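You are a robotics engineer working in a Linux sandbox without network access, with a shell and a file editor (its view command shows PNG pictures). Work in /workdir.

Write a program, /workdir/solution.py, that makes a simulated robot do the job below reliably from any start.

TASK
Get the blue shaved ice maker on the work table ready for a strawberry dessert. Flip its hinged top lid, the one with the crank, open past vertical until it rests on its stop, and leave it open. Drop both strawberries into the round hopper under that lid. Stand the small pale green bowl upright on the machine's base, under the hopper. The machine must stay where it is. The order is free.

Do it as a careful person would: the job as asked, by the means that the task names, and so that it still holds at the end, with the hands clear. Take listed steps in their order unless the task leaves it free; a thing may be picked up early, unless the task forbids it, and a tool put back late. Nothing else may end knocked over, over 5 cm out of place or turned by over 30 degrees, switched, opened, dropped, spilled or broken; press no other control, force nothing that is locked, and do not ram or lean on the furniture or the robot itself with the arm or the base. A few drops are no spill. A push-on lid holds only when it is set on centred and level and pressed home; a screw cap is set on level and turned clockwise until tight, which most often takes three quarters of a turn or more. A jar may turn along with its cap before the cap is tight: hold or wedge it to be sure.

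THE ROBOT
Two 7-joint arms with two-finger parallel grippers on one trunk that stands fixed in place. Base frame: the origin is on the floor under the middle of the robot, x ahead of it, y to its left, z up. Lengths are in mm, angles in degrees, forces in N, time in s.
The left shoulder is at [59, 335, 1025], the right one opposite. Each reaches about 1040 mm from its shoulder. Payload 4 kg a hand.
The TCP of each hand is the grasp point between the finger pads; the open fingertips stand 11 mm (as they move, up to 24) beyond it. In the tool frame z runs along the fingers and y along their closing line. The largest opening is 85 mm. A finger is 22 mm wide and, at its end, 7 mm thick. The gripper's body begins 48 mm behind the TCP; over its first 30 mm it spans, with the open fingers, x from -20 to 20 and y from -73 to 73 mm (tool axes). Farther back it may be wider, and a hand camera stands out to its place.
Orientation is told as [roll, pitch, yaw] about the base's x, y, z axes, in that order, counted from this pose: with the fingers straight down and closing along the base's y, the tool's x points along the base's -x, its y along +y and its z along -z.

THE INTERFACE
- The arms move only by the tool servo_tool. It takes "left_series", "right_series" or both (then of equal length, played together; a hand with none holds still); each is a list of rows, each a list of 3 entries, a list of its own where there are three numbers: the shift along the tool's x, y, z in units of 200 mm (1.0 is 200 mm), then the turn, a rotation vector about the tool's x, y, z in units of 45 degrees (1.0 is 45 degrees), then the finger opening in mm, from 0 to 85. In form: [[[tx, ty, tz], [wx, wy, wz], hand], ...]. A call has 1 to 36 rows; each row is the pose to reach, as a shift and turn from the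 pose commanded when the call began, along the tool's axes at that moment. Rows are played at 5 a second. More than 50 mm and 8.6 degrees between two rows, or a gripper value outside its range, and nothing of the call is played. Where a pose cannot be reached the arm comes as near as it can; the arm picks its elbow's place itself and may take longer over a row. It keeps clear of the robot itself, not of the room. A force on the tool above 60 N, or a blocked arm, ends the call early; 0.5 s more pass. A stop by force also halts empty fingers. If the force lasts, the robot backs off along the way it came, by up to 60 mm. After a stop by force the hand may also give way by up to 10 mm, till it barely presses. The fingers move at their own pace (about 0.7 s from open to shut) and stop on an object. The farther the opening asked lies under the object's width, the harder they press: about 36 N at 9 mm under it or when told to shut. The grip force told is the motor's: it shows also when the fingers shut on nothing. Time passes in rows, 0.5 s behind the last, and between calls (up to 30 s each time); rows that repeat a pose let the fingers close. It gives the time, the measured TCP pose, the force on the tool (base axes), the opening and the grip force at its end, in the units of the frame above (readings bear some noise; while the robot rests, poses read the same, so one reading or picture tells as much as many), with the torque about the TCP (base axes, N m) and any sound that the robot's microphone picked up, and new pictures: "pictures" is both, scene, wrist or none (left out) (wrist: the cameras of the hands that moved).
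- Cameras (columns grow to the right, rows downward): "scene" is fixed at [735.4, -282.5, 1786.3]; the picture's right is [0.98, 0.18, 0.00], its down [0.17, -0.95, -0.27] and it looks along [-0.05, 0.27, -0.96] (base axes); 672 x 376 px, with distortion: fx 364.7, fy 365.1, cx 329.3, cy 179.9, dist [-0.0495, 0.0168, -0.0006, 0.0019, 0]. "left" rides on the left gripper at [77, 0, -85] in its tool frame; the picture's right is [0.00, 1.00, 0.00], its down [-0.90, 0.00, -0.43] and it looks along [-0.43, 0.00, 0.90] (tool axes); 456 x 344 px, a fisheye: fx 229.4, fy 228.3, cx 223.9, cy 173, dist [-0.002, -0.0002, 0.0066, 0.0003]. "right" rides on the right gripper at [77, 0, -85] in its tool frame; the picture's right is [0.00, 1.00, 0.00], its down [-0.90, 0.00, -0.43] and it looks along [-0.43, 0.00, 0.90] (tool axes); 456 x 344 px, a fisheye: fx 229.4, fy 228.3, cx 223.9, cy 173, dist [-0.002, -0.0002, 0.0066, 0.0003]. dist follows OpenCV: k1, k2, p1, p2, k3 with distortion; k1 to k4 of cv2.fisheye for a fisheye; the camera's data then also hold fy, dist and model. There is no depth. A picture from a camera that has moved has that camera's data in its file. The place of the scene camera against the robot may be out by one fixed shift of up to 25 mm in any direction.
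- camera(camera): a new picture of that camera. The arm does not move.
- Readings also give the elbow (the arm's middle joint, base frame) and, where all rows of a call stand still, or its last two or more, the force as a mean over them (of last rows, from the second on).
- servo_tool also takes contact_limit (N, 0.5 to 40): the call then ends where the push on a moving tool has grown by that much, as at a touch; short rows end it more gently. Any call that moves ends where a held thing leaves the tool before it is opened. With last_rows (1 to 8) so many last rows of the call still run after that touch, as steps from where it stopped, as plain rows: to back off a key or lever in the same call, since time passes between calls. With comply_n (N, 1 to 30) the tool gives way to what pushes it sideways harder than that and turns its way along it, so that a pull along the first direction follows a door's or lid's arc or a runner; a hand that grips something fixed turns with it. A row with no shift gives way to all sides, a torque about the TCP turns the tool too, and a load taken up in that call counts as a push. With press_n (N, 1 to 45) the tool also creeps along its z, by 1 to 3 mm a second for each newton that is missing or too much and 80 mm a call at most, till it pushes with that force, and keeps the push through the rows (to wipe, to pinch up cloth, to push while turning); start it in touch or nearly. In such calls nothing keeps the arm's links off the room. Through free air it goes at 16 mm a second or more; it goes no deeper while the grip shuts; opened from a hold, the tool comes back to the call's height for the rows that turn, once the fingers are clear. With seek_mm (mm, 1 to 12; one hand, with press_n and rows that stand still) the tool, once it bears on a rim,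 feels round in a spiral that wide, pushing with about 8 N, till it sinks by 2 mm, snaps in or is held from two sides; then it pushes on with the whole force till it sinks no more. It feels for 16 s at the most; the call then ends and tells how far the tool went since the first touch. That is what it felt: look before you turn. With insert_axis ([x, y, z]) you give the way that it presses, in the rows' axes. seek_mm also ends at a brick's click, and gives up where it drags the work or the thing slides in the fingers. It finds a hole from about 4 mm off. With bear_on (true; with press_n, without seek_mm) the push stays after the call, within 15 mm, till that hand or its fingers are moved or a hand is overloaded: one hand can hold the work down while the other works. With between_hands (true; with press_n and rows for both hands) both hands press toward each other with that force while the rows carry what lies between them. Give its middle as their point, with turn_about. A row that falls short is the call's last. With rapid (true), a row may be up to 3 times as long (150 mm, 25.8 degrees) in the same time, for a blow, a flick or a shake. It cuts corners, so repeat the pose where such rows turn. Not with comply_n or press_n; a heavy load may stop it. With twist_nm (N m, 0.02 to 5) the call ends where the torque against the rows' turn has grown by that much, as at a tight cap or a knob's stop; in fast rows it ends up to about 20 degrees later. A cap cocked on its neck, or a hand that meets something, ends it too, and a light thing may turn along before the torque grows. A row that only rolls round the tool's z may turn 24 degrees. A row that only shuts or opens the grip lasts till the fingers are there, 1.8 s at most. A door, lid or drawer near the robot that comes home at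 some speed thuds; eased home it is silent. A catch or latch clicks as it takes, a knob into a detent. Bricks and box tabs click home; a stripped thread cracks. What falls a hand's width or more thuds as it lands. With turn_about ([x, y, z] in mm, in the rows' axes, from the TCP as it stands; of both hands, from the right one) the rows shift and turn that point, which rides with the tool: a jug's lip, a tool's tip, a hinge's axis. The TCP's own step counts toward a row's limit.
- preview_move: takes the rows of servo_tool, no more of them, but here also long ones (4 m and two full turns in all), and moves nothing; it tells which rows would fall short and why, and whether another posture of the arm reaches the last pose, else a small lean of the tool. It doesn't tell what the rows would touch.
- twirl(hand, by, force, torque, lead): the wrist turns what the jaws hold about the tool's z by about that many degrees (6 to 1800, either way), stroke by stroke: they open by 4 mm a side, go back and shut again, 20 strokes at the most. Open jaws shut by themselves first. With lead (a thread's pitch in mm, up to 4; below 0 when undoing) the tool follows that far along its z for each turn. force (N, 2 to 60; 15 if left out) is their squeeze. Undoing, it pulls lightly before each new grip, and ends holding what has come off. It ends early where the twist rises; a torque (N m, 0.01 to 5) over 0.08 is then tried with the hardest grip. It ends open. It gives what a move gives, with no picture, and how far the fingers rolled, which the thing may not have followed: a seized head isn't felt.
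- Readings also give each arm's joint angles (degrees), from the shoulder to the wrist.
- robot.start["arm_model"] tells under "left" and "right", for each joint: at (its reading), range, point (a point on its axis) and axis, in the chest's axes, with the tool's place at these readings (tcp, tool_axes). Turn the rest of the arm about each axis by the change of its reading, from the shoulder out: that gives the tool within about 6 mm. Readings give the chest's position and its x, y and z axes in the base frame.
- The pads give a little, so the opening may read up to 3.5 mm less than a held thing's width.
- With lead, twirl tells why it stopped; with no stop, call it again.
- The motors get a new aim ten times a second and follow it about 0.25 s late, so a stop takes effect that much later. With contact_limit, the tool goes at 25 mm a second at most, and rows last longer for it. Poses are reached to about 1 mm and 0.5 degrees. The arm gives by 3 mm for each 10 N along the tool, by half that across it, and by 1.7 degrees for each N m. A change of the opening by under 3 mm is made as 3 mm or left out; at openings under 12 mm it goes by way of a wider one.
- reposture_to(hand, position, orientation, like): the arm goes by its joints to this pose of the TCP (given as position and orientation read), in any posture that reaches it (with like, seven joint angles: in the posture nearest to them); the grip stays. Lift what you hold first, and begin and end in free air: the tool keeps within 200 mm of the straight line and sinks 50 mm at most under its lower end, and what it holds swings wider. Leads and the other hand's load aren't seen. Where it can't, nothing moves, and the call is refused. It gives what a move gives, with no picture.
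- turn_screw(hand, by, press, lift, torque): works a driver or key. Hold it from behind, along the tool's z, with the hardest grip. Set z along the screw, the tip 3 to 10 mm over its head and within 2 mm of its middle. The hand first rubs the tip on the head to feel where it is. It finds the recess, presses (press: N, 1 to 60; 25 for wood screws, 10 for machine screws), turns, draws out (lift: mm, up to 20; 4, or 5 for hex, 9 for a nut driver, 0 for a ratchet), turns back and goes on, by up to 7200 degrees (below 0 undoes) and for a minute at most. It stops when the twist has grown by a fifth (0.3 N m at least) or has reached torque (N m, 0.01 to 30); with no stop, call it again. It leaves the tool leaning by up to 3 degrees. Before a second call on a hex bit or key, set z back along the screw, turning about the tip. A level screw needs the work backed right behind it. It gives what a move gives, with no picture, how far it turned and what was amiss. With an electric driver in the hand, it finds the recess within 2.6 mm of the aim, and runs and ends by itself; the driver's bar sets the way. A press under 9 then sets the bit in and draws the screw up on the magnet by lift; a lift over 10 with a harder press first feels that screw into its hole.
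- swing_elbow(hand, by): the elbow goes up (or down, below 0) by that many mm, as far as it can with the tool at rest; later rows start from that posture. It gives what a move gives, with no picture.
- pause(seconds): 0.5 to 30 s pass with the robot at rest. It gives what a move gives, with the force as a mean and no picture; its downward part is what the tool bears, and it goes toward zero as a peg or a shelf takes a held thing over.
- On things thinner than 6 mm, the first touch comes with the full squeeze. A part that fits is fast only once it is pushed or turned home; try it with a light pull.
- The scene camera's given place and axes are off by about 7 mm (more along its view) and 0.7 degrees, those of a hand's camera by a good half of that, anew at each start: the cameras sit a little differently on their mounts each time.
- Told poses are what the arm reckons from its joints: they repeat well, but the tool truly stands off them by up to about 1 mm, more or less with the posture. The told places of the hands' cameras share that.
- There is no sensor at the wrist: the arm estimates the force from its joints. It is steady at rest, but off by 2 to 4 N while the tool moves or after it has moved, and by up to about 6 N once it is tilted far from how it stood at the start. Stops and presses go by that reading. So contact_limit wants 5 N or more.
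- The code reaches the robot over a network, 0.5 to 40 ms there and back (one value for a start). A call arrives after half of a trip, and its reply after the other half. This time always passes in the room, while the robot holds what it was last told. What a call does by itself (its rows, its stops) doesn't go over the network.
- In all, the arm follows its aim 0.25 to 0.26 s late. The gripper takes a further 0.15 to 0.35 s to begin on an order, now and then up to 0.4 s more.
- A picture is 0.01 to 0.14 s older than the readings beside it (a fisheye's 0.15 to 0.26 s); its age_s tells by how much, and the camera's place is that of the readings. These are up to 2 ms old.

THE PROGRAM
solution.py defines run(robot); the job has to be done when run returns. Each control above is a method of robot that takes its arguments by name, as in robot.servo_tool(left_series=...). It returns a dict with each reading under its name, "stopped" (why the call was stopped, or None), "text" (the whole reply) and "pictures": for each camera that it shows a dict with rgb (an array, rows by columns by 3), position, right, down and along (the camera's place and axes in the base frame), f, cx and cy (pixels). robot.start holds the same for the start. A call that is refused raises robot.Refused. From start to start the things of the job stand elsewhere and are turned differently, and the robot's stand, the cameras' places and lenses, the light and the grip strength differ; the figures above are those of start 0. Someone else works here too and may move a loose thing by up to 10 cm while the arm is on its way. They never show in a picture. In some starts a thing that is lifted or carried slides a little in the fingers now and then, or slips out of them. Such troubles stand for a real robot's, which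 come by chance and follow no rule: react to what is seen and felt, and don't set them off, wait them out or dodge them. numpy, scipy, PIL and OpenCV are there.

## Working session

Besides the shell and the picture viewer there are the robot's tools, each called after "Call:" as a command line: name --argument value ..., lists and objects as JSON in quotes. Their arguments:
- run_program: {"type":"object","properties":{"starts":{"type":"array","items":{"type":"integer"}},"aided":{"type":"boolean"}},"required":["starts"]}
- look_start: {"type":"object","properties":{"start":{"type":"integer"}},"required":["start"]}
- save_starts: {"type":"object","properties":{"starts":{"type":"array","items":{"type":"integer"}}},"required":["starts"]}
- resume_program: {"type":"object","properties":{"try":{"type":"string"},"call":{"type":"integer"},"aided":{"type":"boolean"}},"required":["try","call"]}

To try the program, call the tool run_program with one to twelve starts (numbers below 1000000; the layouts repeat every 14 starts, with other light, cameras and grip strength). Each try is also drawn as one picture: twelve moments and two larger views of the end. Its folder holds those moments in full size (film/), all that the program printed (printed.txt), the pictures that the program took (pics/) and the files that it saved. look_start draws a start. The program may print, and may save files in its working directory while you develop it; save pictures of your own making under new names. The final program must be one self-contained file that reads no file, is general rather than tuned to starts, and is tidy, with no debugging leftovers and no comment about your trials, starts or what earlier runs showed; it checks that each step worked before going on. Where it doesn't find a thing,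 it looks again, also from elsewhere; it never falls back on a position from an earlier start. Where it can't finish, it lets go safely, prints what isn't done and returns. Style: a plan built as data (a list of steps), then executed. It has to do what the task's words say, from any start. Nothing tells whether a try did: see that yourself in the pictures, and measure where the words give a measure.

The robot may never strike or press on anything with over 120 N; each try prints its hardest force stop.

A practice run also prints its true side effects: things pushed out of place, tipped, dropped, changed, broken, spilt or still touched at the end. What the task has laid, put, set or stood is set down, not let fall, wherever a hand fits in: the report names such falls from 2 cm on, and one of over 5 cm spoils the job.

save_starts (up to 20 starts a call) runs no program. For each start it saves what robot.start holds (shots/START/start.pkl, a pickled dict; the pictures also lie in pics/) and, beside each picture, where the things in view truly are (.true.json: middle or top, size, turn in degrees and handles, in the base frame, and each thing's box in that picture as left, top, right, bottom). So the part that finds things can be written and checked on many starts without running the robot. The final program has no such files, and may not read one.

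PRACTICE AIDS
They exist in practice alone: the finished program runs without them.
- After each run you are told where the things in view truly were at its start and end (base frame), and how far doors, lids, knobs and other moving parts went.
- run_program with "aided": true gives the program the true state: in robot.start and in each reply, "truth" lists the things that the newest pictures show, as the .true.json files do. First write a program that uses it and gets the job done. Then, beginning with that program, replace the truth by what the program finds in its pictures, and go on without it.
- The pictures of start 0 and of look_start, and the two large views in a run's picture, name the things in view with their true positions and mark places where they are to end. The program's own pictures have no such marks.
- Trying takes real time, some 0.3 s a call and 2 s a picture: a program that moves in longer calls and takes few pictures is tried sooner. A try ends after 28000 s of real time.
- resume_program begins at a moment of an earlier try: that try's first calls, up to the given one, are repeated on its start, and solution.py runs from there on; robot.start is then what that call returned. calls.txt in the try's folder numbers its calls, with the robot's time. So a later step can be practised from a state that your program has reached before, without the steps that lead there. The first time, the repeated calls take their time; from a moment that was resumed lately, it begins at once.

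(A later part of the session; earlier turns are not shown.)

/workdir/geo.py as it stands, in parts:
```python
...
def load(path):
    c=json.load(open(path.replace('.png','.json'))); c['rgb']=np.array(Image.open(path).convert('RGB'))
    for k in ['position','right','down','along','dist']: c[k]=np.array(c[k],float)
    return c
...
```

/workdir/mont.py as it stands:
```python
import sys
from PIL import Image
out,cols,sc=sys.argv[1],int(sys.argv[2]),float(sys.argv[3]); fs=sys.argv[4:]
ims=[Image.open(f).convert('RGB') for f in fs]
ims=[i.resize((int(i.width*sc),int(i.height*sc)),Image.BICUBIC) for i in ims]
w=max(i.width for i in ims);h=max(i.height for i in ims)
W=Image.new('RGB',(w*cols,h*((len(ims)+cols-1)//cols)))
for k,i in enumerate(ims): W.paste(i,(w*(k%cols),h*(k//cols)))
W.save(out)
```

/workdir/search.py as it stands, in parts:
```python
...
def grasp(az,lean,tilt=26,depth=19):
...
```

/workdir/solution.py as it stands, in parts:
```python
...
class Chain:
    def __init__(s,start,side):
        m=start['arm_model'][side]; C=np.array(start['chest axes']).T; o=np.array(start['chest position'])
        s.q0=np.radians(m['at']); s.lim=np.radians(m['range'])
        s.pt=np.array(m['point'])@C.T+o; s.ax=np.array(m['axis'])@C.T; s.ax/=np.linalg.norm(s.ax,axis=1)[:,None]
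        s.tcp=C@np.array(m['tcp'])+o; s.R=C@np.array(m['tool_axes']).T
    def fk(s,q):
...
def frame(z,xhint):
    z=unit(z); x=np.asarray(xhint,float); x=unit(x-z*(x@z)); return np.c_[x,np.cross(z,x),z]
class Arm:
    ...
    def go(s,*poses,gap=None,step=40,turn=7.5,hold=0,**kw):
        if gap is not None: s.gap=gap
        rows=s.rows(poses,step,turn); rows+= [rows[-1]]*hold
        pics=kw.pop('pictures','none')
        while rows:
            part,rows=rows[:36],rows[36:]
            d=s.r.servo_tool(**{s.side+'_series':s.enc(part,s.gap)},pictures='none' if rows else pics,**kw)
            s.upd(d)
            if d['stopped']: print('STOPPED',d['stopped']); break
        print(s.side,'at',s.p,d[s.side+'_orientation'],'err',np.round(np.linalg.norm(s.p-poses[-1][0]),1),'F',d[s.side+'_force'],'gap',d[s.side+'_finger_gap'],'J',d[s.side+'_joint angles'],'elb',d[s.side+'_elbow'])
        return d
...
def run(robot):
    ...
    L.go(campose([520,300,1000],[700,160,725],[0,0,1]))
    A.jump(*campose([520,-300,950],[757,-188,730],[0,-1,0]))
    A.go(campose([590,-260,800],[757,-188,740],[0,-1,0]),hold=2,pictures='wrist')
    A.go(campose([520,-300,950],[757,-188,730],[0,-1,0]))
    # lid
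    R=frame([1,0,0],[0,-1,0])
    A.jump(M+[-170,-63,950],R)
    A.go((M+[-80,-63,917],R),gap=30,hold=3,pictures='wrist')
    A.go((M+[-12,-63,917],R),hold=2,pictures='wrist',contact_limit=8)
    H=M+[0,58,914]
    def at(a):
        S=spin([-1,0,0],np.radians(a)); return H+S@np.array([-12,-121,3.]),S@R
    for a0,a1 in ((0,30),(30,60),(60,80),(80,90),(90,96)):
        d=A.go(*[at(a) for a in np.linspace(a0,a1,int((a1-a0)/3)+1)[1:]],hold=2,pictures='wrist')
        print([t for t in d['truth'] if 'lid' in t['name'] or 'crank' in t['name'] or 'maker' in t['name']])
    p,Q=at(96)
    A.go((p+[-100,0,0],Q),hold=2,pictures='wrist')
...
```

```bash
mkdir -p /workdir/src; cd /workdir/src; cat > a_geometry.py <<'E'
"""Readies the shaved ice maker: lid open on its stop, both strawberries in the hopper, bowl underneath.

Lengths are in mm and angles in degrees. A pose is a 4 x 4 matrix in the robot's base frame.
The machine's own frame has its origin on the table under the hopper's axis, with y toward the
hinge, so that its open front and the lid's tab face -y. Things are described by signed distance
functions, which serve both to keep the hands clear and to measure the things by their outlines.
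"""
import itertools
from collections import namedtuple

import cv2
import numpy as np
from scipy import ndimage
from scipy.spatial.transform import Rotation

X, Y, Z = np.eye(3)

TABLE_Z = 710.0
BASE_TOP = 12.0
HOPPER_FLOOR = 143.0
HOPPER_RADIUS = 43.0
HINGE = np.array([0.0, 58.0, 204.0])
LID_STOP = 95.0
TAB_UNDERSIDE = 203.0
TAB_THICKNESS = 8.0
BERRY_RADIUS = 13.0
BERRY_WAIST = 11.5
BOWL_RADIUS = 48.5
BOWL_HEIGHT = 42.0
BOWL_FOOT = 20.0
BOWL_FLARE = 26.0


class Trouble(Exception):
    """An attempt at a step cannot go on."""


# ---------------------------------------------------------------- poses

def unit(vector):
    return vector / np.linalg.norm(vector, axis=-1, keepdims=True)


def shift(*offset):
    """The pose that moves by an offset, given as one vector or as three numbers."""
    result = np.eye(4)
    result[:3, 3] = np.ravel(offset)
    return result


def turn(axis, degrees, about=(0.0, 0.0, 0.0)):
    """The pose that turns about a unit axis through a point."""
    x, y, z = axis
    cross = np.array([[0.0, -z, y], [z, 0.0, -x], [-y, x, 0.0]])
    angle = np.radians(degrees)
    result = np.eye(4)
    result[:3, :3] += np.sin(angle) * cross + (1 - np.cos(angle)) * cross @ cross
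    result[:3, 3] = about - result[:3, :3] @ about
    return result


def displace(offset, rotation_vector):
    """The pose that turns by a rotation vector and then moves by an offset."""
    result = shift(offset)
    result[:3, :3] = Rotation.from_rotvec(rotation_vector, degrees=True).as_matrix()
    return result


def axes(origin, x, y, z):
    result = shift(origin)
    result[:3, :3] = np.transpose([x, y, z])
    return result


def inverse(pose):
    return np.linalg.inv(pose)


def carry(pose, points):
    """Points of a pose's own frame, as seen from outside."""
    return points @ pose[:3, :3].T + pose[:3, 3]


def difference(start, goal):
    """The offset and the rotation vector from one pose to another, in the first one's axes."""
    step = inverse(start) @ goal
    return step[:3, 3], Rotation.from_matrix(step[:3, :3]).as_rotvec(degrees=True)


def distance(a, b):
    return np.linalg.norm(a[:3, 3] - b[:3, 3])


def trace(start, goals, mm, degrees):
    """Poses along straight lines through the goals, at most so far apart."""
    poses = []
    for goal in goals:
        offset, spin = difference(start, goal)
        count = int(max(np.linalg.norm(offset) / mm, np.linalg.norm(spin) / degrees)) + 1
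        poses += [start @ displace(offset * k / count, spin * k / count) for k in range(1, count + 1)]
        start = goal
    return poses


def pointing(heading, tilt):
    """A tool that leans from straight down by tilt toward a heading, with its camera on top."""
    return turn(Z, heading) @ turn(Y, -tilt) @ turn(X, 180)


# ---------------------------------------------------------------- shapes

def corner_distance(*excesses):
    """Signed distance to a right-angled solid, from how far a point exceeds it along each axis."""
    outside = np.sqrt(sum(np.maximum(excess, 0) ** 2 for excess in excesses))
    return outside + np.minimum(np.maximum.reduce(excesses), 0)


def beyond(value, low, high):
    return np.maximum(low - value, value - high)


def block(points, xs, ys, zs, fillet=3.5):
    excesses = (beyond(points[..., k], *span) + fillet for k, span in enumerate((xs, ys, zs)))
    return corner_distance(*excesses) - fillet


def drum(points, radii, zs, fillet=1.5):
    """An upright tube; an inner radius of minus infinity makes it solid."""
    radial = np.hypot(points[..., 0], points[..., 1])
    return corner_distance(beyond(radial, *radii) + fillet, beyond(points[..., 2], *zs) + fillet) - fillet


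def body_shape(points):
    """The blue parts of the machine, in its own frame."""
    mirrored = np.stack([np.abs(points[..., 0]), points[..., 1], points[..., 2]], axis=-1)
    return np.minimum.reduce([
        block(points, (-80, 80), (-85, 85), (0, BASE_TOP)),
        block(mirrored, (61, 77), (6, 74), (0, 130)),
        block(points, (-77, 77), (-50, 74), (124, 138)),
        drum(points, (HOPPER_RADIUS, 47.5), (130, 200)),
        block(points, (-20, 20), (48, 68), (138, 202)),
    ])


def lid_swing(angle):
    return turn(-X, angle, about=HINGE)


def lid_shape(points):
    """The white lid and its tab while shut, in the machine's frame."""
    return np.minimum(drum(points, (-np.inf, 47), (202, 218), fillet=4),
                      block(points, (-15, 15), (-67, -40), (TAB_UNDERSIDE, TAB_UNDERSIDE + TAB_THICKNESS), fillet=2))


def crank_shape(points):
    return np.minimum(block(points, (-9, 70), (-9, 9), (216, 234)),
                      drum(points - (60, 0, 0), (-np.inf, 12), (232, 264)))


def bowl_shape(points):
    """The bowl as if filled to its rim, standing on the origin."""
    radial, height = np.hypot(points[..., 0], points[..., 1]), points[..., 2]
    belly = np.hypot(radial + 2.0, height - 52.0) - 51.0
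    return np.minimum(np.maximum(belly, height - BOWL_HEIGHT), drum(points, (-np.inf, BOWL_FOOT), (0, 8)))


def berry_shape(points):
    """The round end of a strawberry, about its middle."""
    return np.linalg.norm(points, axis=-1) - BERRY_RADIUS


def fingertip(opening):
    """How far the fingertips stand beyond the TCP."""
    return np.interp(opening, (0, 28, 55, 85), (24.3, 23.3, 19.7, 11.3))


def hand_parts(opening):
    """The hand and wrist as convex parts, each a cloud of points in the tool's frame."""
    def cloud(*spans):
        ticks = [np.linspace(low, high, int(abs(high - low) / 14) + 2) for low, high in spans]
        return np.stack(np.meshgrid(*ticks), axis=-1).reshape(-1, 3)

    def link(start, end, half_width):
        return np.array([(x, y, z) for y, z in np.linspace(start, end, 6) for x in (-half_width, 0, half_width)])

    tip, face = fingertip(opening), opening / 2
    knuckle = [np.interp(opening, (0, 28, 85), values) for values in ((62, 66, 74), (-60, -67, -88))]
    heel = (face + 30, tip - 43)
    finger = [np.r_[cloud((-11, 11), (face, face + 7), (tip - 6, tip)),
                    cloud((-11, 11), (face, face + 13), (tip - 44, tip - 6))],
              np.r_[link((face + 13, tip - 39), heel, 15), link(heel, knuckle, 15), link(knuckle, (40, -88), 12),
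                    link((face + 2, tip - 46), (12, -55), 19)]]
    around = np.radians(np.arange(0, 360, 30))
    wrist = np.concatenate([np.c_[radius * np.cos(around), radius * np.sin(around), np.full(12, z)]
                            for z, radius in zip(range(-100, -350, -30), [38] * 5 + [47] * 4)])
    return finger + [part * (1, -1, 1) for part in finger] + [
        np.r_[cloud((-20, 20), (-28, 28), (-48, -48)), cloud((-20, 20), (-42, 42), (-72, -100))],
        cloud((-54, -54), (-16, 16), (-80, -118)),
        cloud((66, 100), (-18, 18), (-80, -114)),
        cloud((80, 80), (-48, 48), (-138, -170)),
        wrist,
    ]


def hand_points(*openings):
    return np.unique(np.concatenate([part for opening in openings for part in hand_parts(opening)]), axis=0)


E
cat > c_arm.py <<'E'
# ---------------------------------------------------------------- arms

FINGERS_DOWN = np.diag([-1.0, 1.0, -1.0])
WRIST_LENGTH = 309.5
LONGEST_REACH = 724.0
BRISK, STEADY, GENTLE = (40, 7.5), (18, 4.5), (5, 2.5)
DETOURS = [(0, 0, 0), (0, 0, 70), (-70, 0, 70), (0, 0, 210), (-120, 0, 210), (-200, 0, 120), (0, 0, 340)]


class Chain:
    """The kinematics of one arm."""

    def __init__(self, start, side):
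        model = start["arm_model"][side]
        chest = axes(start["chest position"], *start["chest axes"])
        self.zero = np.array(model["at"])
        self.limits = np.array(model["range"])
        self.points = carry(chest, np.array(model["point"]))
        self.axes = unit(np.array(model["axis"]) @ chest[:3, :3].T)
        self.tool = chest @ axes(model["tcp"], *model["tool_axes"])
        self.shoulder = self.points[1]

    def forward(self, joints):
        """The tool's pose, and a point and the axis of each joint."""
        pose, points, directions = np.eye(4), [], []
        for point, axis, angle in zip(self.points, self.axes, joints - self.zero):
            points.append(carry(pose, point))
            directions.append(pose[:3, :3] @ axis)
            pose = pose @ turn(axis, angle, about=point)
        return pose @ self.tool, np.array(points), np.array(directions)

    def reaches(self, pose):
        wrist = carry(pose, -WRIST_LENGTH * Z)
        return 290 < np.linalg.norm(wrist - self.shoulder) < LONGEST_REACH

    def follow(self, joints, goals):
        """The joints after a glide through the goals, or None if it strains the arm or drops its elbow."""
        for goal in trace(self.forward(joints)[0], goals, 20, 5):
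            before = joints
            for _ in range(3):
                pose, points, directions = self.forward(joints)
                error = np.r_[(goal[:3, 3] - pose[:3, 3]) / 300,
                              Rotation.from_matrix(goal[:3, :3] @ pose[:3, :3].T).as_rotvec()]
                jacobian = np.r_[np.cross(directions, pose[:3, 3] - points).T / 300, directions.T]
                step = jacobian.T @ np.linalg.solve(jacobian @ jacobian.T + 2e-4 * np.eye(6), error)
                joints = joints + np.degrees(step)
            if (np.abs(error).max() > 0.01 or np.abs(joints - before).max() > 25
                    or beyond(joints, *self.limits.T).max() > -8 or points[3, 2] < TABLE_Z + 280):
                return None
        return joints


class Arm:
    """One arm: its readings, its moves and the planning of them among known obstacles."""

    def __init__(self, robot, side, world):
        self.robot, self.side, self.world = robot, side, world
        self.chain = Chain(robot.start, side)
        self.mount = np.eye(4)
        self.opening = 85.0
        self.load = np.empty((0, 3))
        self.read(robot.start)
        self.aim = self.pose
        self.homes = [np.array([0.0, 18.0, 0.0, 118.0, 0.0, bend, -30.0]) for bend in (35.0, -40.0)]

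    def read(self, reply):
        self.pose = shift(reply[f"{self.side}_position"])
        spin = Rotation.from_euler("xyz", reply[f"{self.side}_orientation"], degrees=True)
        self.pose[:3, :3] = spin.as_matrix() @ FINGERS_DOWN
        self.joints = np.array(reply[f"{self.side}_joint angles"])
        self.gap = reply[f"{self.side}_finger_gap"]

    def play(self, poses, openings, touch=None):
        """Sends poses as rows. Returns why the arm stopped early, or None."""
        options = {} if touch is None else {"contact_limit": touch}
        for first in range(0, len(poses), 36):
            rows = []
            for pose, opening in zip(poses[first:first + 36], openings[first:]):
                offset, spin = difference(self.aim, pose)
                rows.append([(offset / 200).tolist(), (spin / 45).tolist(), float(opening)])
            reply = self.robot.servo_tool(**{f"{self.side}_series": rows}, **options)
            self.read(reply)
            self.aim, self.opening = poses[first + len(rows) - 1], rows[-1][2]
            if reply["stopped"] or distance(self.aim, self.pose) > 6:
                self.aim = self.pose
                return reply["stopped"] or "it fell short"
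        return None

    def feel(self, *goals, pace=GENTLE, touch=None):
        """Glides straight through the goals. Returns why the arm stopped early, or None."""
        poses = trace(self.aim, goals, *pace) + [goals[-1]]
        return self.play(poses, [self.opening] * len(poses), touch)

    def glide(self, *goals, pace=BRISK, touch=None):
        stop = self.feel(*goals, pace=pace, touch=touch)
        if stop:
            raise Trouble(f"the {self.side} arm stopped: {stop}")

    def grip(self, opening, rows=1):
        """Moves the fingers to an opening over so many rows and lets them arrive."""
        openings = list(np.linspace(self.opening, opening, rows + 1)[1:]) + [opening] * 5
        self.play([self.aim] * len(openings), openings)

    def look(self):
        self.read(self.robot.pause(seconds=0.5))
        picture = self.robot.camera(camera=self.side)["pictures"][self.side]
        return View(picture, self.mount, [carry(self.pose, part) for part in hand_parts(self.gap)])

    def is_clear(self, start, goals, margin=15.0):
        """Whether a glide keeps the margin, or what is left of it at either end, from all obstacles."""
        points = np.r_[hand_points(self.opening), self.load]
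        rooms = [self.world.room(carry(pose, points)) for pose in [start] + trace(start, goals, 12, 5)]
        return min(rooms) >= min(margin, rooms[0] - 1, rooms[-1] - 1)

    def route(self, start, joints, goal, then=()):
        """The shortest clear way to a goal after which the arm can still do the glide 'then', or None."""
        ways = [[shift(out) @ start, shift(back) @ goal, goal] for out in DETOURS for back in DETOURS]
        ways.sort(key=lambda way: sum(distance(a, b) for a, b in zip([start] + way, way)))
        clear = (way for way in ways if all(map(self.chain.reaches, way[1:])) and self.is_clear(start, way))
        for way in itertools.islice(clear, 3):
            if self.chain.follow(joints, way + list(then)) is not None:
                return way
        return None

    def travel(self, goal, then=(), pace=BRISK):
        """Goes to a goal, by way of a home posture if need be. Returns False if there is no way."""
        if not all(map(self.chain.reaches, [goal, *then])):
            return False
        way = self.route(self.aim, self.joints, goal, then)
        for home in self.homes:
            if way is None:
                way = self.route(self.chain.forward(home)[0], home, goal, then)
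                if way is not None:
                    self.go_home()
                    self.take_posture(home)
        if way is not None:
            self.glide(*way, pace=pace)
        return way is not None

    def take_posture(self, joints):
        if np.abs(self.joints - joints).max() < 3:
            return
        pose = self.chain.forward(joints)[0]
        orientation = Rotation.from_matrix(pose[:3, :3] @ FINGERS_DOWN).as_euler("xyz", degrees=True)
        reply = self.robot.reposture_to(hand=self.side, position=pose[:3, 3].tolist(),
                                        orientation=orientation.tolist(), like=joints.tolist())
        self.read(reply)
        self.aim = self.pose
        if reply["stopped"]:
            raise Trouble(f"the {self.side} arm stopped: {reply['stopped']}")

    def go_home(self):
        """Draws the wrist back to where the hand can swing freely, and takes the first home posture."""
        station = self.chain.forward(self.homes[0])[1][5]
        wrist = carry(self.aim, -WRIST_LENGTH * Z)
        if self.world.room(wrist[None]) < WRIST_LENGTH + 110:
            goal = shift(station - wrist) @ self.aim
            ways = ([shift(out) @ self.aim, goal] for out in DETOURS)
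            way = next((way for way in ways if self.is_clear(self.aim, way)), None)
            if way is None:
                raise Trouble(f"the {self.side} hand has no clear way back")
            self.feel(*way, pace=BRISK)
        self.take_posture(self.homes[0])


E
cat > x_world0.py <<'E'
class View:
    def __init__(self,*a): pass
class World:
    def __init__(self):
        self.machine=None; self.lid=0.; self.berries=[]; self.bowl=None
    def room(self,points,table=True):
        gaps=[points[:,2].min()-TABLE_Z if table else np.inf]
        if self.machine is not None:
            local=carry(inverse(self.machine),points); top=carry(lid_swing(-self.lid),local)
            gaps+=[body_shape(local).min(),lid_shape(top).min(),crank_shape(top).min()]
        return min(gaps)
def rim_grasp(lean,flare=BOWL_FLARE,depth=19.):
    wall=shift(0,-(BOWL_RADIUS-2),BOWL_HEIGHT)@turn(X,flare)
    tool=pointing(0,lean); corner=carry(tool,np.array([-11,0,fingertip(3)]))
    return wall@shift(-0.9*corner[0],0,-depth-corner[2])@tool
def camera_pose(eye,target,up):
    along=unit(np.array(target,float)-eye); right=unit(np.cross(along,up))
    return axes(eye,right,np.cross(along,right),along)@inverse(axes((77,0,-85),Y,unit(np.array([-.9027,0,-.4302])),unit(np.array([-.4302,0,.9027]))))
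def run(robot):
    np.set_printoptions(precision=1,suppress=True,linewidth=200)
    W=World(); R=Arm(robot,'right',W); L=Arm(robot,'left',W)
    T={}
    for t in robot.start['truth']: T.setdefault(t['name'],[]).append(t)
    W.machine=M=shift(np.array(T['ice hopper lid'][0]['pivot'])-HINGE)
    def st(a,n):
        d=robot.pause(seconds=0.5); print(n,'t',d['time'],'pos',a.pose[:3,3],'err',round(distance(a.pose,a.aim),1),'gap',a.gap,'grip',d[a.side+'_grip_force'],'F',d[a.side+'_mean force'],'J',a.joints.round())
    def tr(c,*names):
        for t in robot.camera(camera=c)['truth']:
            if any(n in t['name'] for n in names): print('    ',t['name'],t.get('centre'),t.get('now',t.get('tilt')),t.get('yaw',''))
    R.go_home(); L.go_home(); st(R,'home'); st(L,'home')
    for a,views in ((L,[((-120,60,420),(0,0,130),Z),((-230,30,300),(0,0,120),Y),((-110,190,330),(0,0,120),Z+X)]),(R,[((-70,-30,440),(0,0,140),X),((-130,-170,330),(0,0,120),Z),((-240,-90,290),(0,0,130),-Y)])):
        for v in views:
            ok=a.travel(M@camera_pose(*v)); st(a,f'view {ok}')
            if ok: a.look()
        if a is L: a.go_home()
    g=24
    cage=shift(-10,-63,TAB_UNDERSIDE+4)@pointing(0,90)@turn(Z,90); lift=shift(0,0,g/2-4)@cage
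    print(cage.round(2))
    arc=[M@lid_swing(a)@lift for a in np.linspace(0,93,32)]
    R.grip(g)
    print(R.travel(M@shift(-90,0,0)@cage,[M@cage]+arc)); R.look()
    R.glide(M@cage,touch=6); R.glide(*arc,pace=STEADY); st(R,'lid'); tr('right','lid','maker')
    for a in (94,95,96,97,98,99,90):
        R.glide(M@lid_swing(a)@lift,pace=GENTLE); st(R,f'lid {a}'); tr('right','lid','maker')
    R.glide(shift(-90,0,0)@R.aim); W.lid=95
    for v in [((-150,30,420),(0,50,240),Z)]:
        print(R.travel(M@camera_pose(*v))); R.look()
    R.go_home()
    for k,b in enumerate(T['strawberry']):
        b=np.r_[b['centre'][:2],TABLE_Z+BERRY_WAIST]; L.grip(50)
        for tilt,head in sorted(itertools.product(range(10,61,5),range(-40,41,10)),key=lambda c:c[0]+abs(c[1])*.3):
            m=(BERRY_WAIST-2.5)/(np.cos(np.radians(tilt))+np.sin(np.radians(tilt)))
            G=shift(b)@pointing(head,tilt)@shift(11-m,0,m-fingertip(26)); hov=G@shift(0,0,-70)
            if L.chain.reaches(G) and W.room(carry(G,hand_points(50)),False)>8 and L.travel(hov,[G]): break
        print('grasp',tilt,head); L.look(); L.glide(G,touch=6); L.look(); L.grip((22,0)[k]); st(L,'closed')
        L.glide(shift(0,0,40)@G,pace=STEADY); L.look(); L.opening=L.opening
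        held=carry(inverse(G),b)
        D=M@shift(10,-8,215)@pointing(0,60)@shift(-held)
        print(L.travel(shift(-40,0,30)@D,[D],pace=STEADY)); L.look(); L.glide(D,pace=GENTLE); st(L,'drop'); L.grip(38); L.glide(shift(-40,0,30)@D); L.look()
        print(L.travel(M@camera_pose((-40,-5,430),(70,-5,270),Z))); L.look(); tr('left','straw','maker','lid')
    L.go_home()
    B=shift(T['small side bowl'][0]['centre'][:2]+[TABLE_Z]); R.grip(30); grasp=rim_grasp(35)
    for az in (15,5,-5,-15,-25,-35,-45,-55):
        G=B@turn(Z,az)@grasp; hov=G@shift(0,0,-80)
        if R.travel(hov,[G]): break
    print('az',az); R.look(); R.glide(G,touch=6); R.look(); R.grip(0); st(R,'closed'); tr('right','side bowl')
    R.glide(shift(0,0,12)@G,pace=GENTLE); st(R,'lifted'); tr('right','side bowl')
    P=M@shift(0,-18,BASE_TOP)@turn(Z,15)@turn(X,13,about=(0,-BOWL_FOOT,0))@grasp
    print('room',W.room(carry(shift(0,0,6)@P,hand_points(3))),W.room(carry(P,hand_points(30))))
    R.glide(shift(0,-130,6)@P,pace=STEADY); tr('right','side bowl'); st(R,'front')
    R.glide(shift(0,0,6)@P,touch=6); tr('right','side bowl'); print(R.feel(shift(0,0,-3)@P,pace=(1.5,1),touch=5)); st(R,'down'); print(R.pose[:3,3]-P[:3,3]);tr('right','side bowl')
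    R.grip(30,6); tr('right','side bowl'); R.glide(R.aim@shift(0,0,-70),touch=6); tr('right','side bowl','maker')
    print(R.travel(M@camera_pose((-70,-210,170),(0,-15,40),Z+X))); R.grip(85); R.look()
    R.go_home()
E
cat a_geometry.py c_arm.py x_world0.py > ../solution.py; cd ..; python3 - <<'E'
import pickle,numpy as np
from solution import *
np.set_printoptions(precision=2,suppress=True)
class F: start=pickle.load(open('shots/3/start.pkl','rb'))
for s in ('left','right'):
    a=Arm(F,s,World())
    for h in a.homes: T,P,A=a.chain.forward(h); print(s,T[:3].tolist().__repr__()[:0],T[:3,3],T[:3,0],T[:3,2],P[5])
print(pointing(0,45)); print(rim_grasp(35)); 
from search import grasp
print(grasp(0,35)[:2])
E
```

```text
left  [456.87 328.53 893.25] [0.86 0.5  0.14] [ 0.16 -0.   -0.99] [ 408.49  328.69 1198.94]
left  [ 716.29  328.57 1166.56] [0.09 0.5  0.86] [ 0.99  0.   -0.1 ] [ 408.49  328.69 1198.94]
right  [ 456.87 -328.72  893.26] [ 0.86 -0.5   0.14] [ 0.16  0.   -0.99] [ 408.43 -328.89 1198.94]
right  [ 716.23 -328.76 1166.62] [ 0.09 -0.5   0.86] [ 0.99 -0.   -0.1 ] [ 408.43 -328.89 1198.94]
[[ 0.71 -0.    0.71  0.  ]
 [ 0.   -1.   -0.    0.  ]
 [ 0.71  0.   -0.71  0.  ]
 [ 0.    0.    0.    1.  ]]
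[[  0.82  -0.     0.57  -4.38]
 [ -0.25  -0.9    0.36 -49.62]
 [  0.52  -0.44  -0.74  48.41]
 [  0.     0.     0.     1.  ]]
(array([  0.  , -49.56,  48.26]), array([[ 0.82,  0.  ,  0.57],
       [-0.25, -0.9 ,  0.36],
       [ 0.52, -0.44, -0.74]]))
```

```bash
cd /workdir/src; sed -i 's/bend, -30.0\]/bend, 0.0]/' c_arm.py; cat a_geometry.py c_arm.py x_world0.py > ../solution.py
```

```text
(no output)
```

Call:
run_program --starts '[0]' --aided true

```text
start 0: the program ran to its end; ended at 244 s after 151 calls; force stops 0; side effects: berry broken; picture: runs/005_start0/film.png
truly, at the start (base frame, mm): ice hopper lid middle [880.0, -53.0, 920.0], turned to -0.0 degrees (shut 0.0, open 95.0); strawberry middle [825.0, 81.0, 725.0], turned -178.0 degrees; ice hopper top [880.0, -50.0, 853.0], turned 0.0 degrees; strawberry middle [739.0, 207.0, 725.0], turned 144.0 degrees; small side bowl middle [920.0, -320.0, 731.0], turned 108.0 degrees; shaved ice stand top [880.0, -70.0, 722.0], turned 0.0 degrees
truly, at the end (base frame, mm): ice hopper lid middle [880.0, 20.0, 974.0], turned to 95.0 degrees (shut 0.0, open 95.0); strawberry middle [885.0, -76.0, 867.0], turned 130.0 degrees; ice hopper top [880.0, -49.0, 853.0], turned 0.0 degrees; strawberry middle [882.0, -24.0, 862.0], turned -107.0 degrees; small side bowl middle [882.0, -69.0, 743.0], turned 117.0 degrees
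truly, parts that move: ice hopper lid turns from 0 (shut) to 95 (open) degrees: -0 at the start, -0 to 95 on the way, 95 at the end; shaved ice crank turns from 0 (shut) to 360 (open) degrees: -0 at the start, -0.6 to -0 on the way, -0.6 at the end; dumpling press leaf turns from 0 (shut) to 180 (open) degrees: -0 at the start, -0 to -0 on the way, -0 at the end
7.5 1030.6] err 1.2 gap 24.1 grip 0.8 F [0.62, -3.69, 0.17] J [ 22.  67. -33.  65. -35. -62.  62.]
     ice hopper lid [880.0, 27.0, 974.0] 95.0 
     shaved ice maker [880.0, -47.0, 812.0] 2 0.0
lid 90 t 93.5 pos [ 870.    18.9 1034.5] err 0.5 gap 23.5 grip 0.1 F [-2.79, -0.53, 0.33] J [ 19.  66. -35.  68. -33. -64.  53.]
     ice hopper lid [880.0, 20.0, 974.0] 95.0 
     shaved ice maker [880.0, -49.0, 810.0] 0 0.0
True
grasp 20 -30
closed t 118.8 pos [821.8  81.1 736.5] err 2.5 gap 25.2 grip 6.7 F [-0.85, -1.99, 1.6] J [14. 75. -9. 36.  4. 50. 13.]
True
drop t 132.0 pos [877.1 -59.  934.4] err 2.5 gap 24.4 grip 4.3 F [0.63, -2.07, 0.46] J [ 48.  68.  40.  48.   7.  22. -53.]
True
     ice hopper lid [880.0, 20.0, 974.0] 95.0 
     strawberry [885.0, -76.0, 867.0] 97 130.0
     strawberry [739.0, 207.0, 725.0] 0 144.0
     shaved ice maker [880.0, -49.0, 810.0] 0 0.0
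grasp 10 0
closed t 153.8 pos [738.3 206.6 736.3] err 1.7 gap 15.7 grip 35.4 F [-0.68, -1.62, 2.21] J [14. 63.  6. 61. -6. 47. -8.]
True
drop t 166.9 pos [877.3 -58.9 933.4] err 2.5 gap 15.1 grip 35.4 F [0.58, -1.8, 0.35] J [ 49.  68.  42.  48.   3.  22. -50.]
True
     ice hopper lid [880.0, 20.0, 974.0] 95.0 
     strawberry [885.0, -76.0, 867.0] 97 130.0
     strawberry [882.0, -24.0, 862.0] 98 -107.0
     shaved ice maker [880.0, -49.0, 810.0] 0 0.0
az 5
closed t 195.2 pos [ 919.6 -370.6  758.9] err 1.0 gap 5.2 grip 33.9 F [-0.22, -2.47, -0.72] J [-18.  82. -22.  28. -17.  46.  26.]
     small side bowl [923.0, -320.0, 732.0] 4 103.0
lifted t 197.5 pos [ 920.4 -370.5  770.4] err 0.8 gap 5.2 grip 33.9 F [0.71, -0.19, -2.7] J [-18.  81. -22.  28. -17.  47.  25.]
     small side bowl [923.0, -320.0, 743.0] 4 104.0
room 17.207073197799588 7.089671582421261
     small side bowl [884.0, -203.0, 753.0] 16 114.0
front t 200.7 pos [ 891.1 -258.   767.9] err 1.3 gap 5.2 grip 33.7 F [1.66, -3.73, -1.9] J [-16.  86. -30.  26. -22.  55.  31.]
     small side bowl [884.0, -73.0, 753.0] 15 114.0
stopped in row 7 (right hand): the force on the tool changed by as much as was asked; the commanded pose now lies on the row's line, as far along as the tool got
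down t 209.6 pos [ 891.8 -127.7  762.5] err 0.0 gap 5.2 grip 33.9 F [1.22, -0.99, 0.86] J [ -6.  84. -29.  32. -23.  44.  26.]
[ 0.6 -0.8 -0. ]
     small side bowl [885.0, -73.0, 748.0] 16 114.0
     small side bowl [882.0, -69.0, 743.0] 0 117.0
     small side bowl [882.0, -69.0, 743.0] 0 117.0
     shaved ice maker [880.0, -50.0, 810.0] 0 0.0
True
```

```bash
cd /workdir; head -42 runs/005_start0/printed.txt | cut -c1-170; ls runs/005_start0/pics/*.png | xargs -n1 basename | tr '\n' ' '
```

```text
home t 17.5 pos [ 457.1 -329.   893.1] err 0.0 gap 85.3 grip 0.0 F [-0.67, 0.82, -1.52] J [  1.  18.   1. 118.  -1.  35.   1.]
home t 18.5 pos [456.3 328.3 893.4] err 0.0 gap 85.3 grip 0.0 F [-1.69, -1.34, 0.5] J [  1.  18.   1. 118.  -0.  35.   0.]
view True t 23.1 pos [ 775.4    2.8 1016.1] err 1.0 gap 85.3 grip 0.0 F [-1.33, -1.89, 0.81] J [20. 40. -6. 76.  5. 14. -0.]
view True t 29.5 pos [733.9 -62.9 944.1] err 1.4 gap 85.3 grip 0.1 F [-0.29, -1.79, -0.91] J [  70.   80.   90.   49.  -40.   60. -130.]
view True t 35.6 pos [783.6  76.6 945.9] err 0.8 gap 85.3 grip 0.0 F [-1.21, -3.86, 1.6] J [ 17.  49.  17.  92.  58. -49. -75.]
view True t 48.6 pos [ 803.2  -68.3 1035.6] err 0.7 gap 85.3 grip 0.1 F [-0.64, -1.87, -0.13] J [ 27.  44.   8.  56.   6.  43. -28.]
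view True t 53.6 pos [ 783.4 -176.1  939.6] err 0.2 gap 85.3 grip 0.0 F [0.55, -3.2, 0.91] J [-41.  84. -81.  82.  36.  16.  49.]
view True t 60.2 pos [719.  -75.4 946.8] err 0.6 gap 85.3 grip 0.1 F [-1.32, -1.47, -2.76] J [ -0.  73. -83.  92. -51. -93.  -6.]
[[ -0.  -0.   1. -10.]
 [ -1.  -0.  -0. -63.]
 [  0.  -1.  -0. 207.]
 [  0.   0.   0.   1.]]
True
lid t 79.3 pos [ 869.8   25.5 1033.6] err 0.7 gap 23.5 grip 0.0 F [-1.95, -4.24, -0.34] J [ 20.  66. -35.  67. -34. -63.  57.]
     ice hopper lid [880.0, 18.0, 974.0] 93.4 
     shaved ice maker [880.0, -50.0, 810.0] 0 0.0
lid 94 t 81.3 pos [ 869.6   27.8 1032.8] err 1.3 gap 23.5 grip 0.0 F [-1.34, -4.19, 1.15] J [ 20.  66. -34.  66. -34. -63.  57.]
     ice hopper lid [880.0, 19.0, 974.0] 94.2 
     shaved ice maker [880.0, -50.0, 810.0] 0 0.0
lid 95 t 83.2 pos [ 870.5   29.4 1033. ] err 0.8 gap 23.5 grip 0.3 F [-0.85, -5.14, 1.08] J [ 21.  66. -34.  66. -34. -63.  59.]
     ice hopper lid [880.0, 20.0, 974.0] 95.0 
     shaved ice maker [880.0, -50.0, 810.0] 0 0.0
lid 96 t 85.2 pos [ 870.3   30.4 1032.9] err 1.3 gap 24.1 grip 0.8 F [-0.5, -6.48, 2.28] J [ 21.  66. -34.  66. -34. -63.  60.]
     ice hopper lid [880.0, 21.0, 974.0] 95.0 
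     shaved ice maker [880.0, -49.0, 811.0] 0 0.0
lid 97 t 87.1 pos [ 870.    33.6 1032.2] err 0.6 gap 24.1 grip 0.9 F [0.35, -5.1, 0.66] J [ 21.  67. -33.  65. -35. -63.  60.]
     ice hopper lid [880.0, 23.0, 974.0] 95.0 
     shaved ice maker [880.0, -49.0, 811.0] 1 0.0
lid 98 t 89.0 pos [ 870.    34.8 1032.2] err 0.9 gap 24.1 grip 1.2 F [0.19, -4.89, 1.04] J [ 22.  67. -33.  65. -35. -63.  62.]
     ice hopper lid [880.0, 24.0, 974.0] 95.0 
     shaved ice maker [880.0, -48.0, 811.0] 1 0.0
lid 99 t 91.0 pos [ 870.2   37.5 1030.6] err 1.2 gap 24.1 grip 0.8 F [0.62, -3.69, 0.17] J [ 22.  67. -33.  65. -35. -62.  62.]
     ice hopper lid [880.0, 27.0, 974.0] 95.0 
     shaved ice maker [880.0, -47.0, 812.0] 2 0.0
lid 90 t 93.5 pos [ 870.    18.9 1034.5] err 0.5 gap 23.5 grip 0.1 F [-2.79, -0.53, 0.33] J [ 19.  66. -35.  68. -33. -64.  53.]
     ice hopper lid [880.0, 20.0, 974.0] 95.0 
     shaved ice maker [880.0, -49.0, 810.0] 0 0.0
True
grasp 20 -30
closed t 118.8 pos [821.8  81.1 736.5] err 2.5 gap 25.2 grip 6.7 F [-0.85, -1.99, 1.6] J [14. 75. -9. 36.  4. 50. 13.]
True
drop t 132.0 pos [877.1 -59.  934.4] err 2.5 gap 24.4 grip 4.3 F [0.63, -2.07, 0.46] J [ 48.  68.  40.  48.   7.  22. -53.]
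000_left.png 000_right.png 000_scene.png 011_left.png 016_left.png 021_left.png 029_right.png 033_right.png 039_right.png 044_right.png 050_right.png 053_right.png 056_right.png 060_right.png 063_right.png 066_right.png 070_right.png 073_right.png 078_right.png 086_left.png 089_left.png 095_left.png 099_left.png 106_left.png 109_left.png 110_left.png 115_left.png 118_left.png 124_left.png 128_left.png 135_left.png 138_left.png 139_left.png 146_right.png 150_right.png 153_right.png 156_right.png 158_right.png 162_right.png 165_right.png 167_right.png 169_right.png 178_right.png 
```

View /workdir/runs/005_start0/film.png

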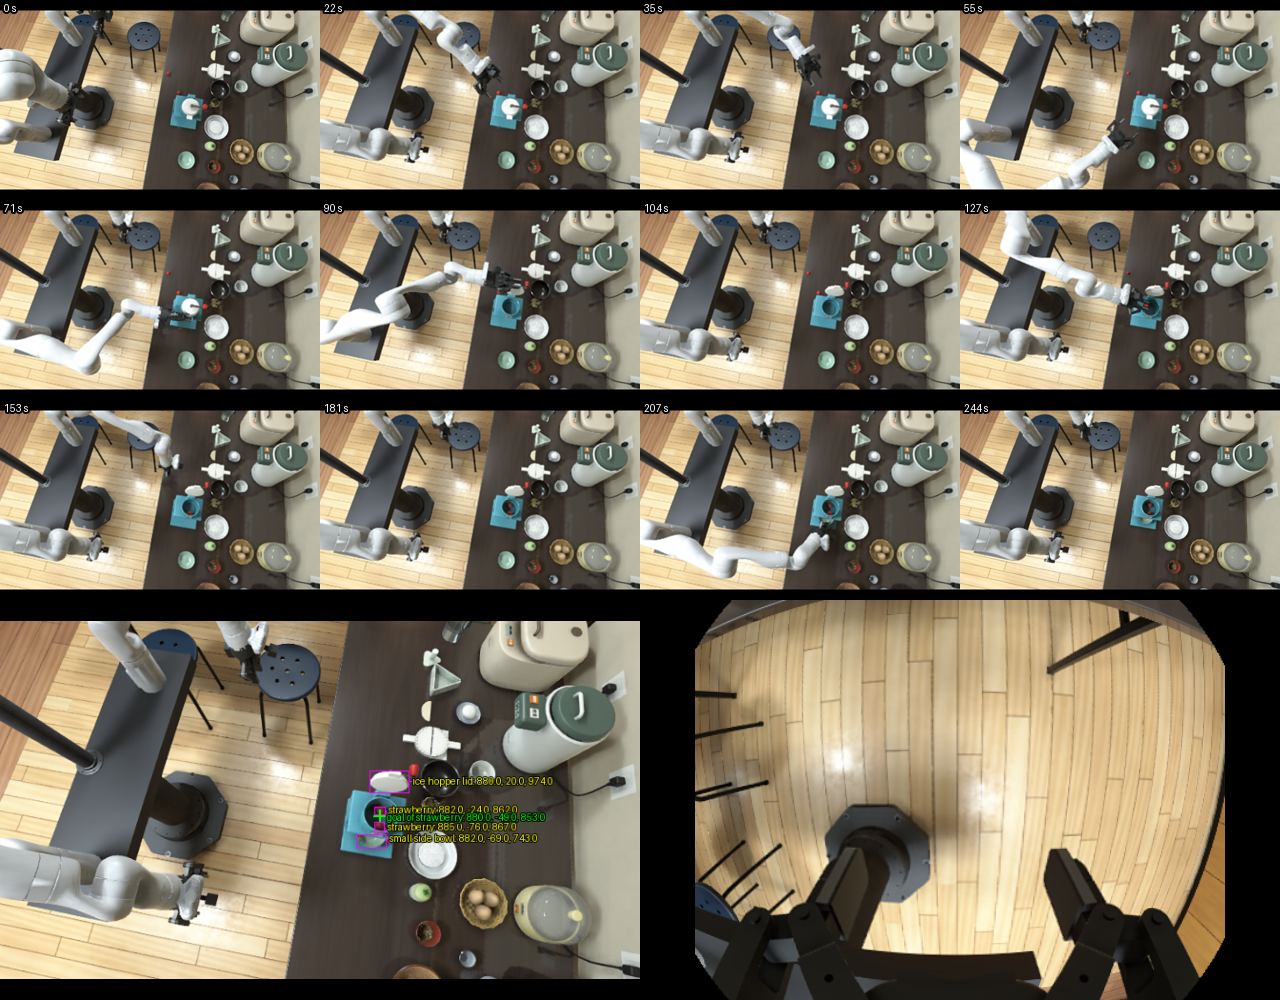

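```bash
cd /workdir/runs/005_start0/pics; python3 ../../../mont.py ../../../pics/m.png 4 1.05 011_left.png 021_left.png 078_right.png 086_left.png 089_left.png 099_left.png 138_left.png 146_right.png 156_right.png 158_right.png 165_right.png 178_right.png
```

```text
(no output)
```

View /workdir/pics/m.png

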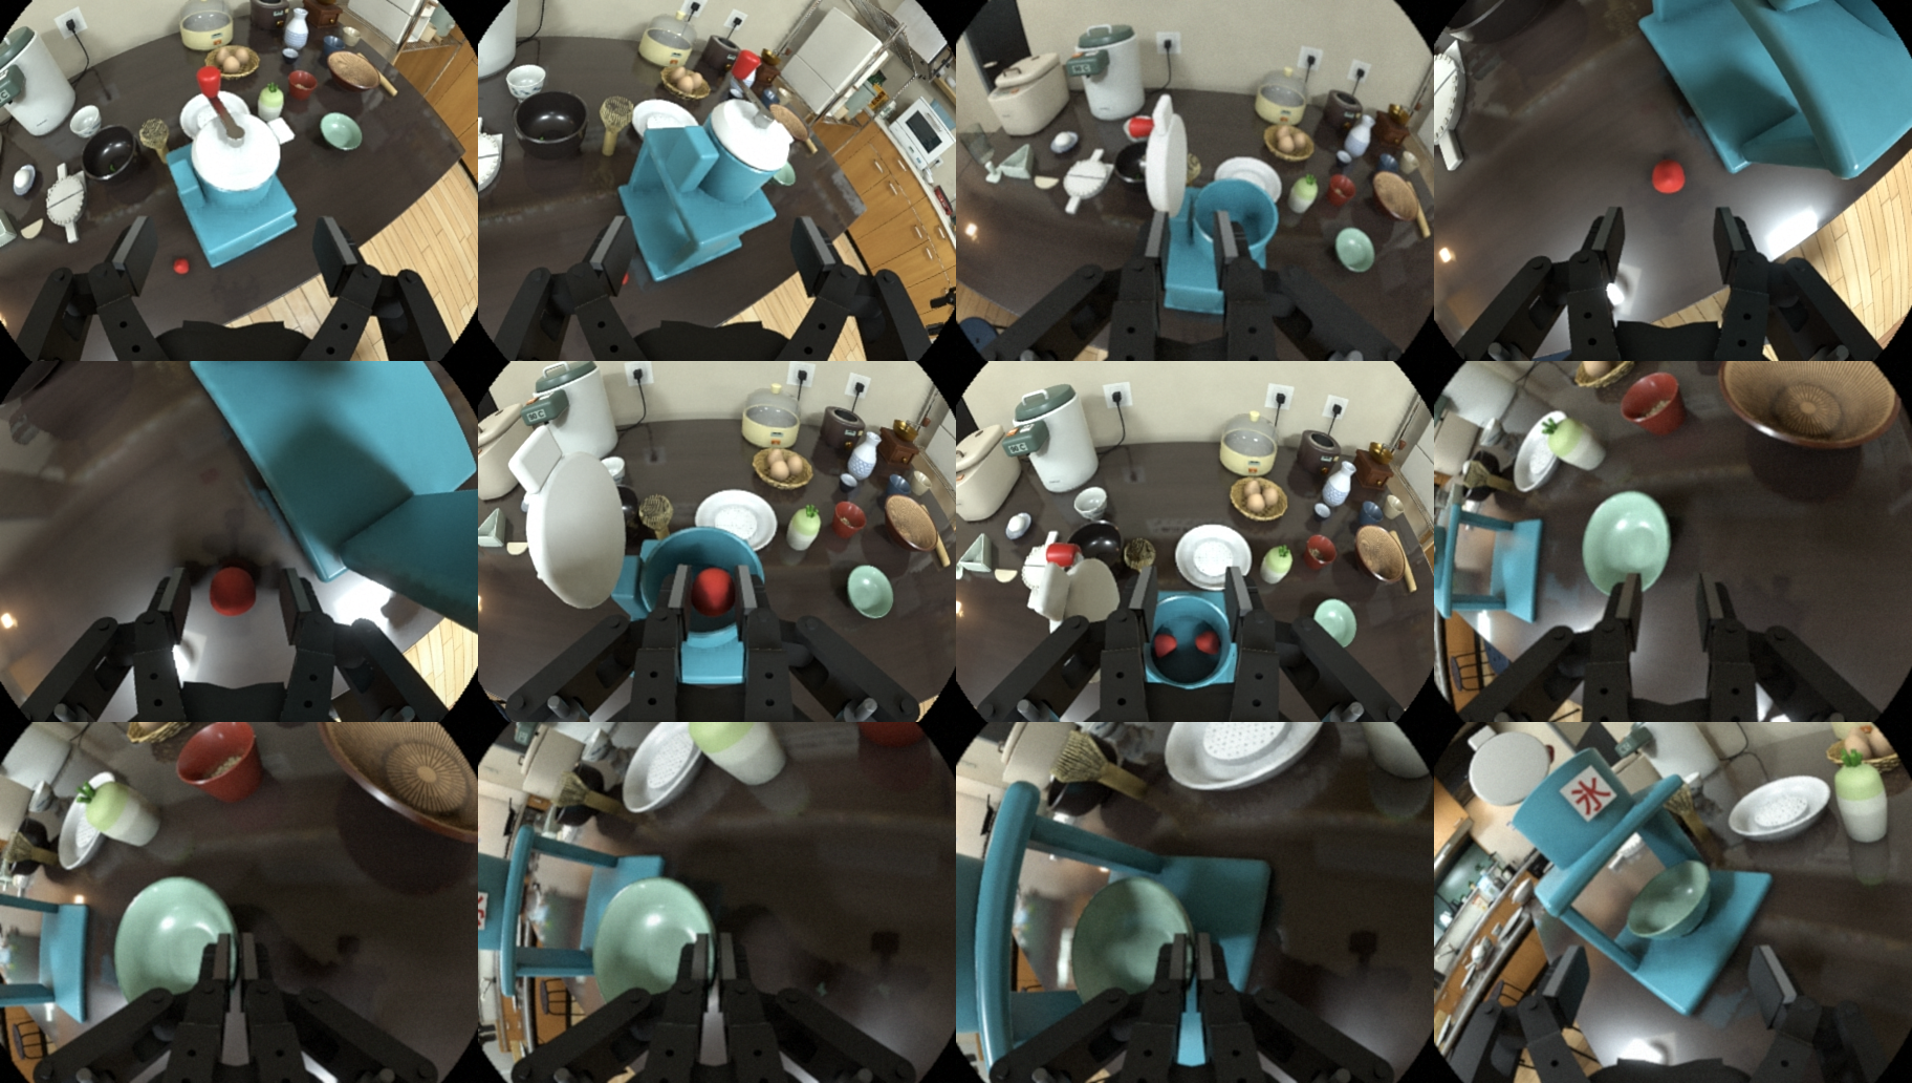

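```bash
cd /workdir/src; python3 - <<'E'
s=open('c_arm.py').read()
s=s.replace("""                return reply["stopped"] or "it fell short"
        return None
""","""                return reply["stopped"] or "it fell short"
        offset, spin = difference(self.aim, self.pose)
        self.aim = self.aim @ displace(offset / 2, spin / 2)
        return None
""")
s=s.replace("or beyond(joints, *self.limits.T).max() > -8 or points[3, 2] < TABLE_Z + 280):","or beyond(joints, *self.limits.T).max() > -8 or abs(joints[2]) > 65\n                    or points[3, 2] < TABLE_Z + 280):")
open('c_arm.py','w').write(s)
s=open('x_world0.py').read()
a=s.index("    for a,views in"); b=s.index("        for v in views")
s=s[:a]+"    for a,views in ((L,[((-120,60,420),(0,0,130),Z),((-200,10,330),(0,0,120),Z-Y),((-130,180,340),(0,0,120),Z+X+Y)]),(R,[((-70,-30,440),(0,0,140),X),((-130,-170,350),(0,0,120),Z+X),((-220,-70,310),(0,0,130),-Y+.3*Z)])):\n"+s[b:]
s=s.replace("np.linspace(0,93,32)","np.linspace(0,96.5,33)").replace("(94,95,96,97,98,99,90)","(92,)")
s=s.replace("""        b=np.r_[b['centre'][:2],TABLE_Z+BERRY_WAIST]; L.grip(50)
        for tilt""","""       b=np.r_[b['centre'][:2],TABLE_Z+BERRY_WAIST]; L.grip(50)
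       for att in range(3):
        for tilt""")
a=s.index("        print('grasp',tilt,head)"); b=s.index("    L.go_home()\n    B=")
s=s[:a]+"""        print('grasp',tilt,head); L.look(); tr('left','straw'); n=near('left','strawberry',b)
        if np.linalg.norm(n-b)>5: b=n; print('MOVED'); continue
        L.glide(G,touch=6); L.look(); n=near('left','strawberry',b)
        if np.linalg.norm(n-b)>5: b=n; print('MOVED late'); L.glide(hov); continue
        break
       L.grip(31); L.grip((24.5,22)[k]); st(L,'closed')
       try:
        L.glide(shift(0,0,40)@G,pace=STEADY); L.look(); st(L,'lifted')
        held=carry(inverse(G),b)
        D=M@shift(10,-8,215)@pointing(0,60)@shift(-held)
        print(L.travel(shift(-40,0,30)@D,[D],pace=STEADY)); L.look(); L.glide(D,pace=GENTLE); st(L,'drop'); tr('left','straw'); L.grip(38); L.glide(shift(-40,0,30)@D); L.look()
        print(L.travel(M@camera_pose((-40,-5,430),(70,-5,270),Z))); L.look(); tr('left','straw','maker','lid')
       except Trouble as e: print('TROUBLE',e); st(L,'trouble'); tr('scene','straw')
"""+s[b:]
s=s.replace("    R.go_home(); L.go_home(); st(R","""    def near(c,name,b):
        P=[np.r_[t['centre'][:2],b[2]] for t in robot.camera(camera=c)['truth'] if t['name']==name]
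        return min(P,key=lambda p:np.linalg.norm(p-b)) if P else b
    R.go_home(); L.go_home(); st(R""")
s=s.replace("""    for az in (15,5,-5,-15,-25,-35,-45,-55):
        G=B@turn(Z,az)@grasp; hov=G@shift(0,0,-80)
        if R.travel(hov,[G]): break
    print('az',az); R.look(); R.glide(G,touch=6)""","""    for att in range(3):
      for az in (15,5,-5,-15,-25,-35,-45,-55):
        G=B@turn(Z,az)@grasp; hov=G@shift(-25,0,-80)
        if R.travel(hov,[G]): break
      print('az',az); R.look(); n=near('right','small side bowl',B[:3,3])
      if np.linalg.norm(n-B[:3,3])<5: break
      B=shift(n); print('MOVED',n)
    R.glide(G@shift(0,0,-35),G,touch=6)""")
open('x_world0.py','w').write(s)
E
cat a_geometry.py c_arm.py x_world0.py > ../solution.py; python3 -m py_compile ../solution.py
```

```text
(no output)
```

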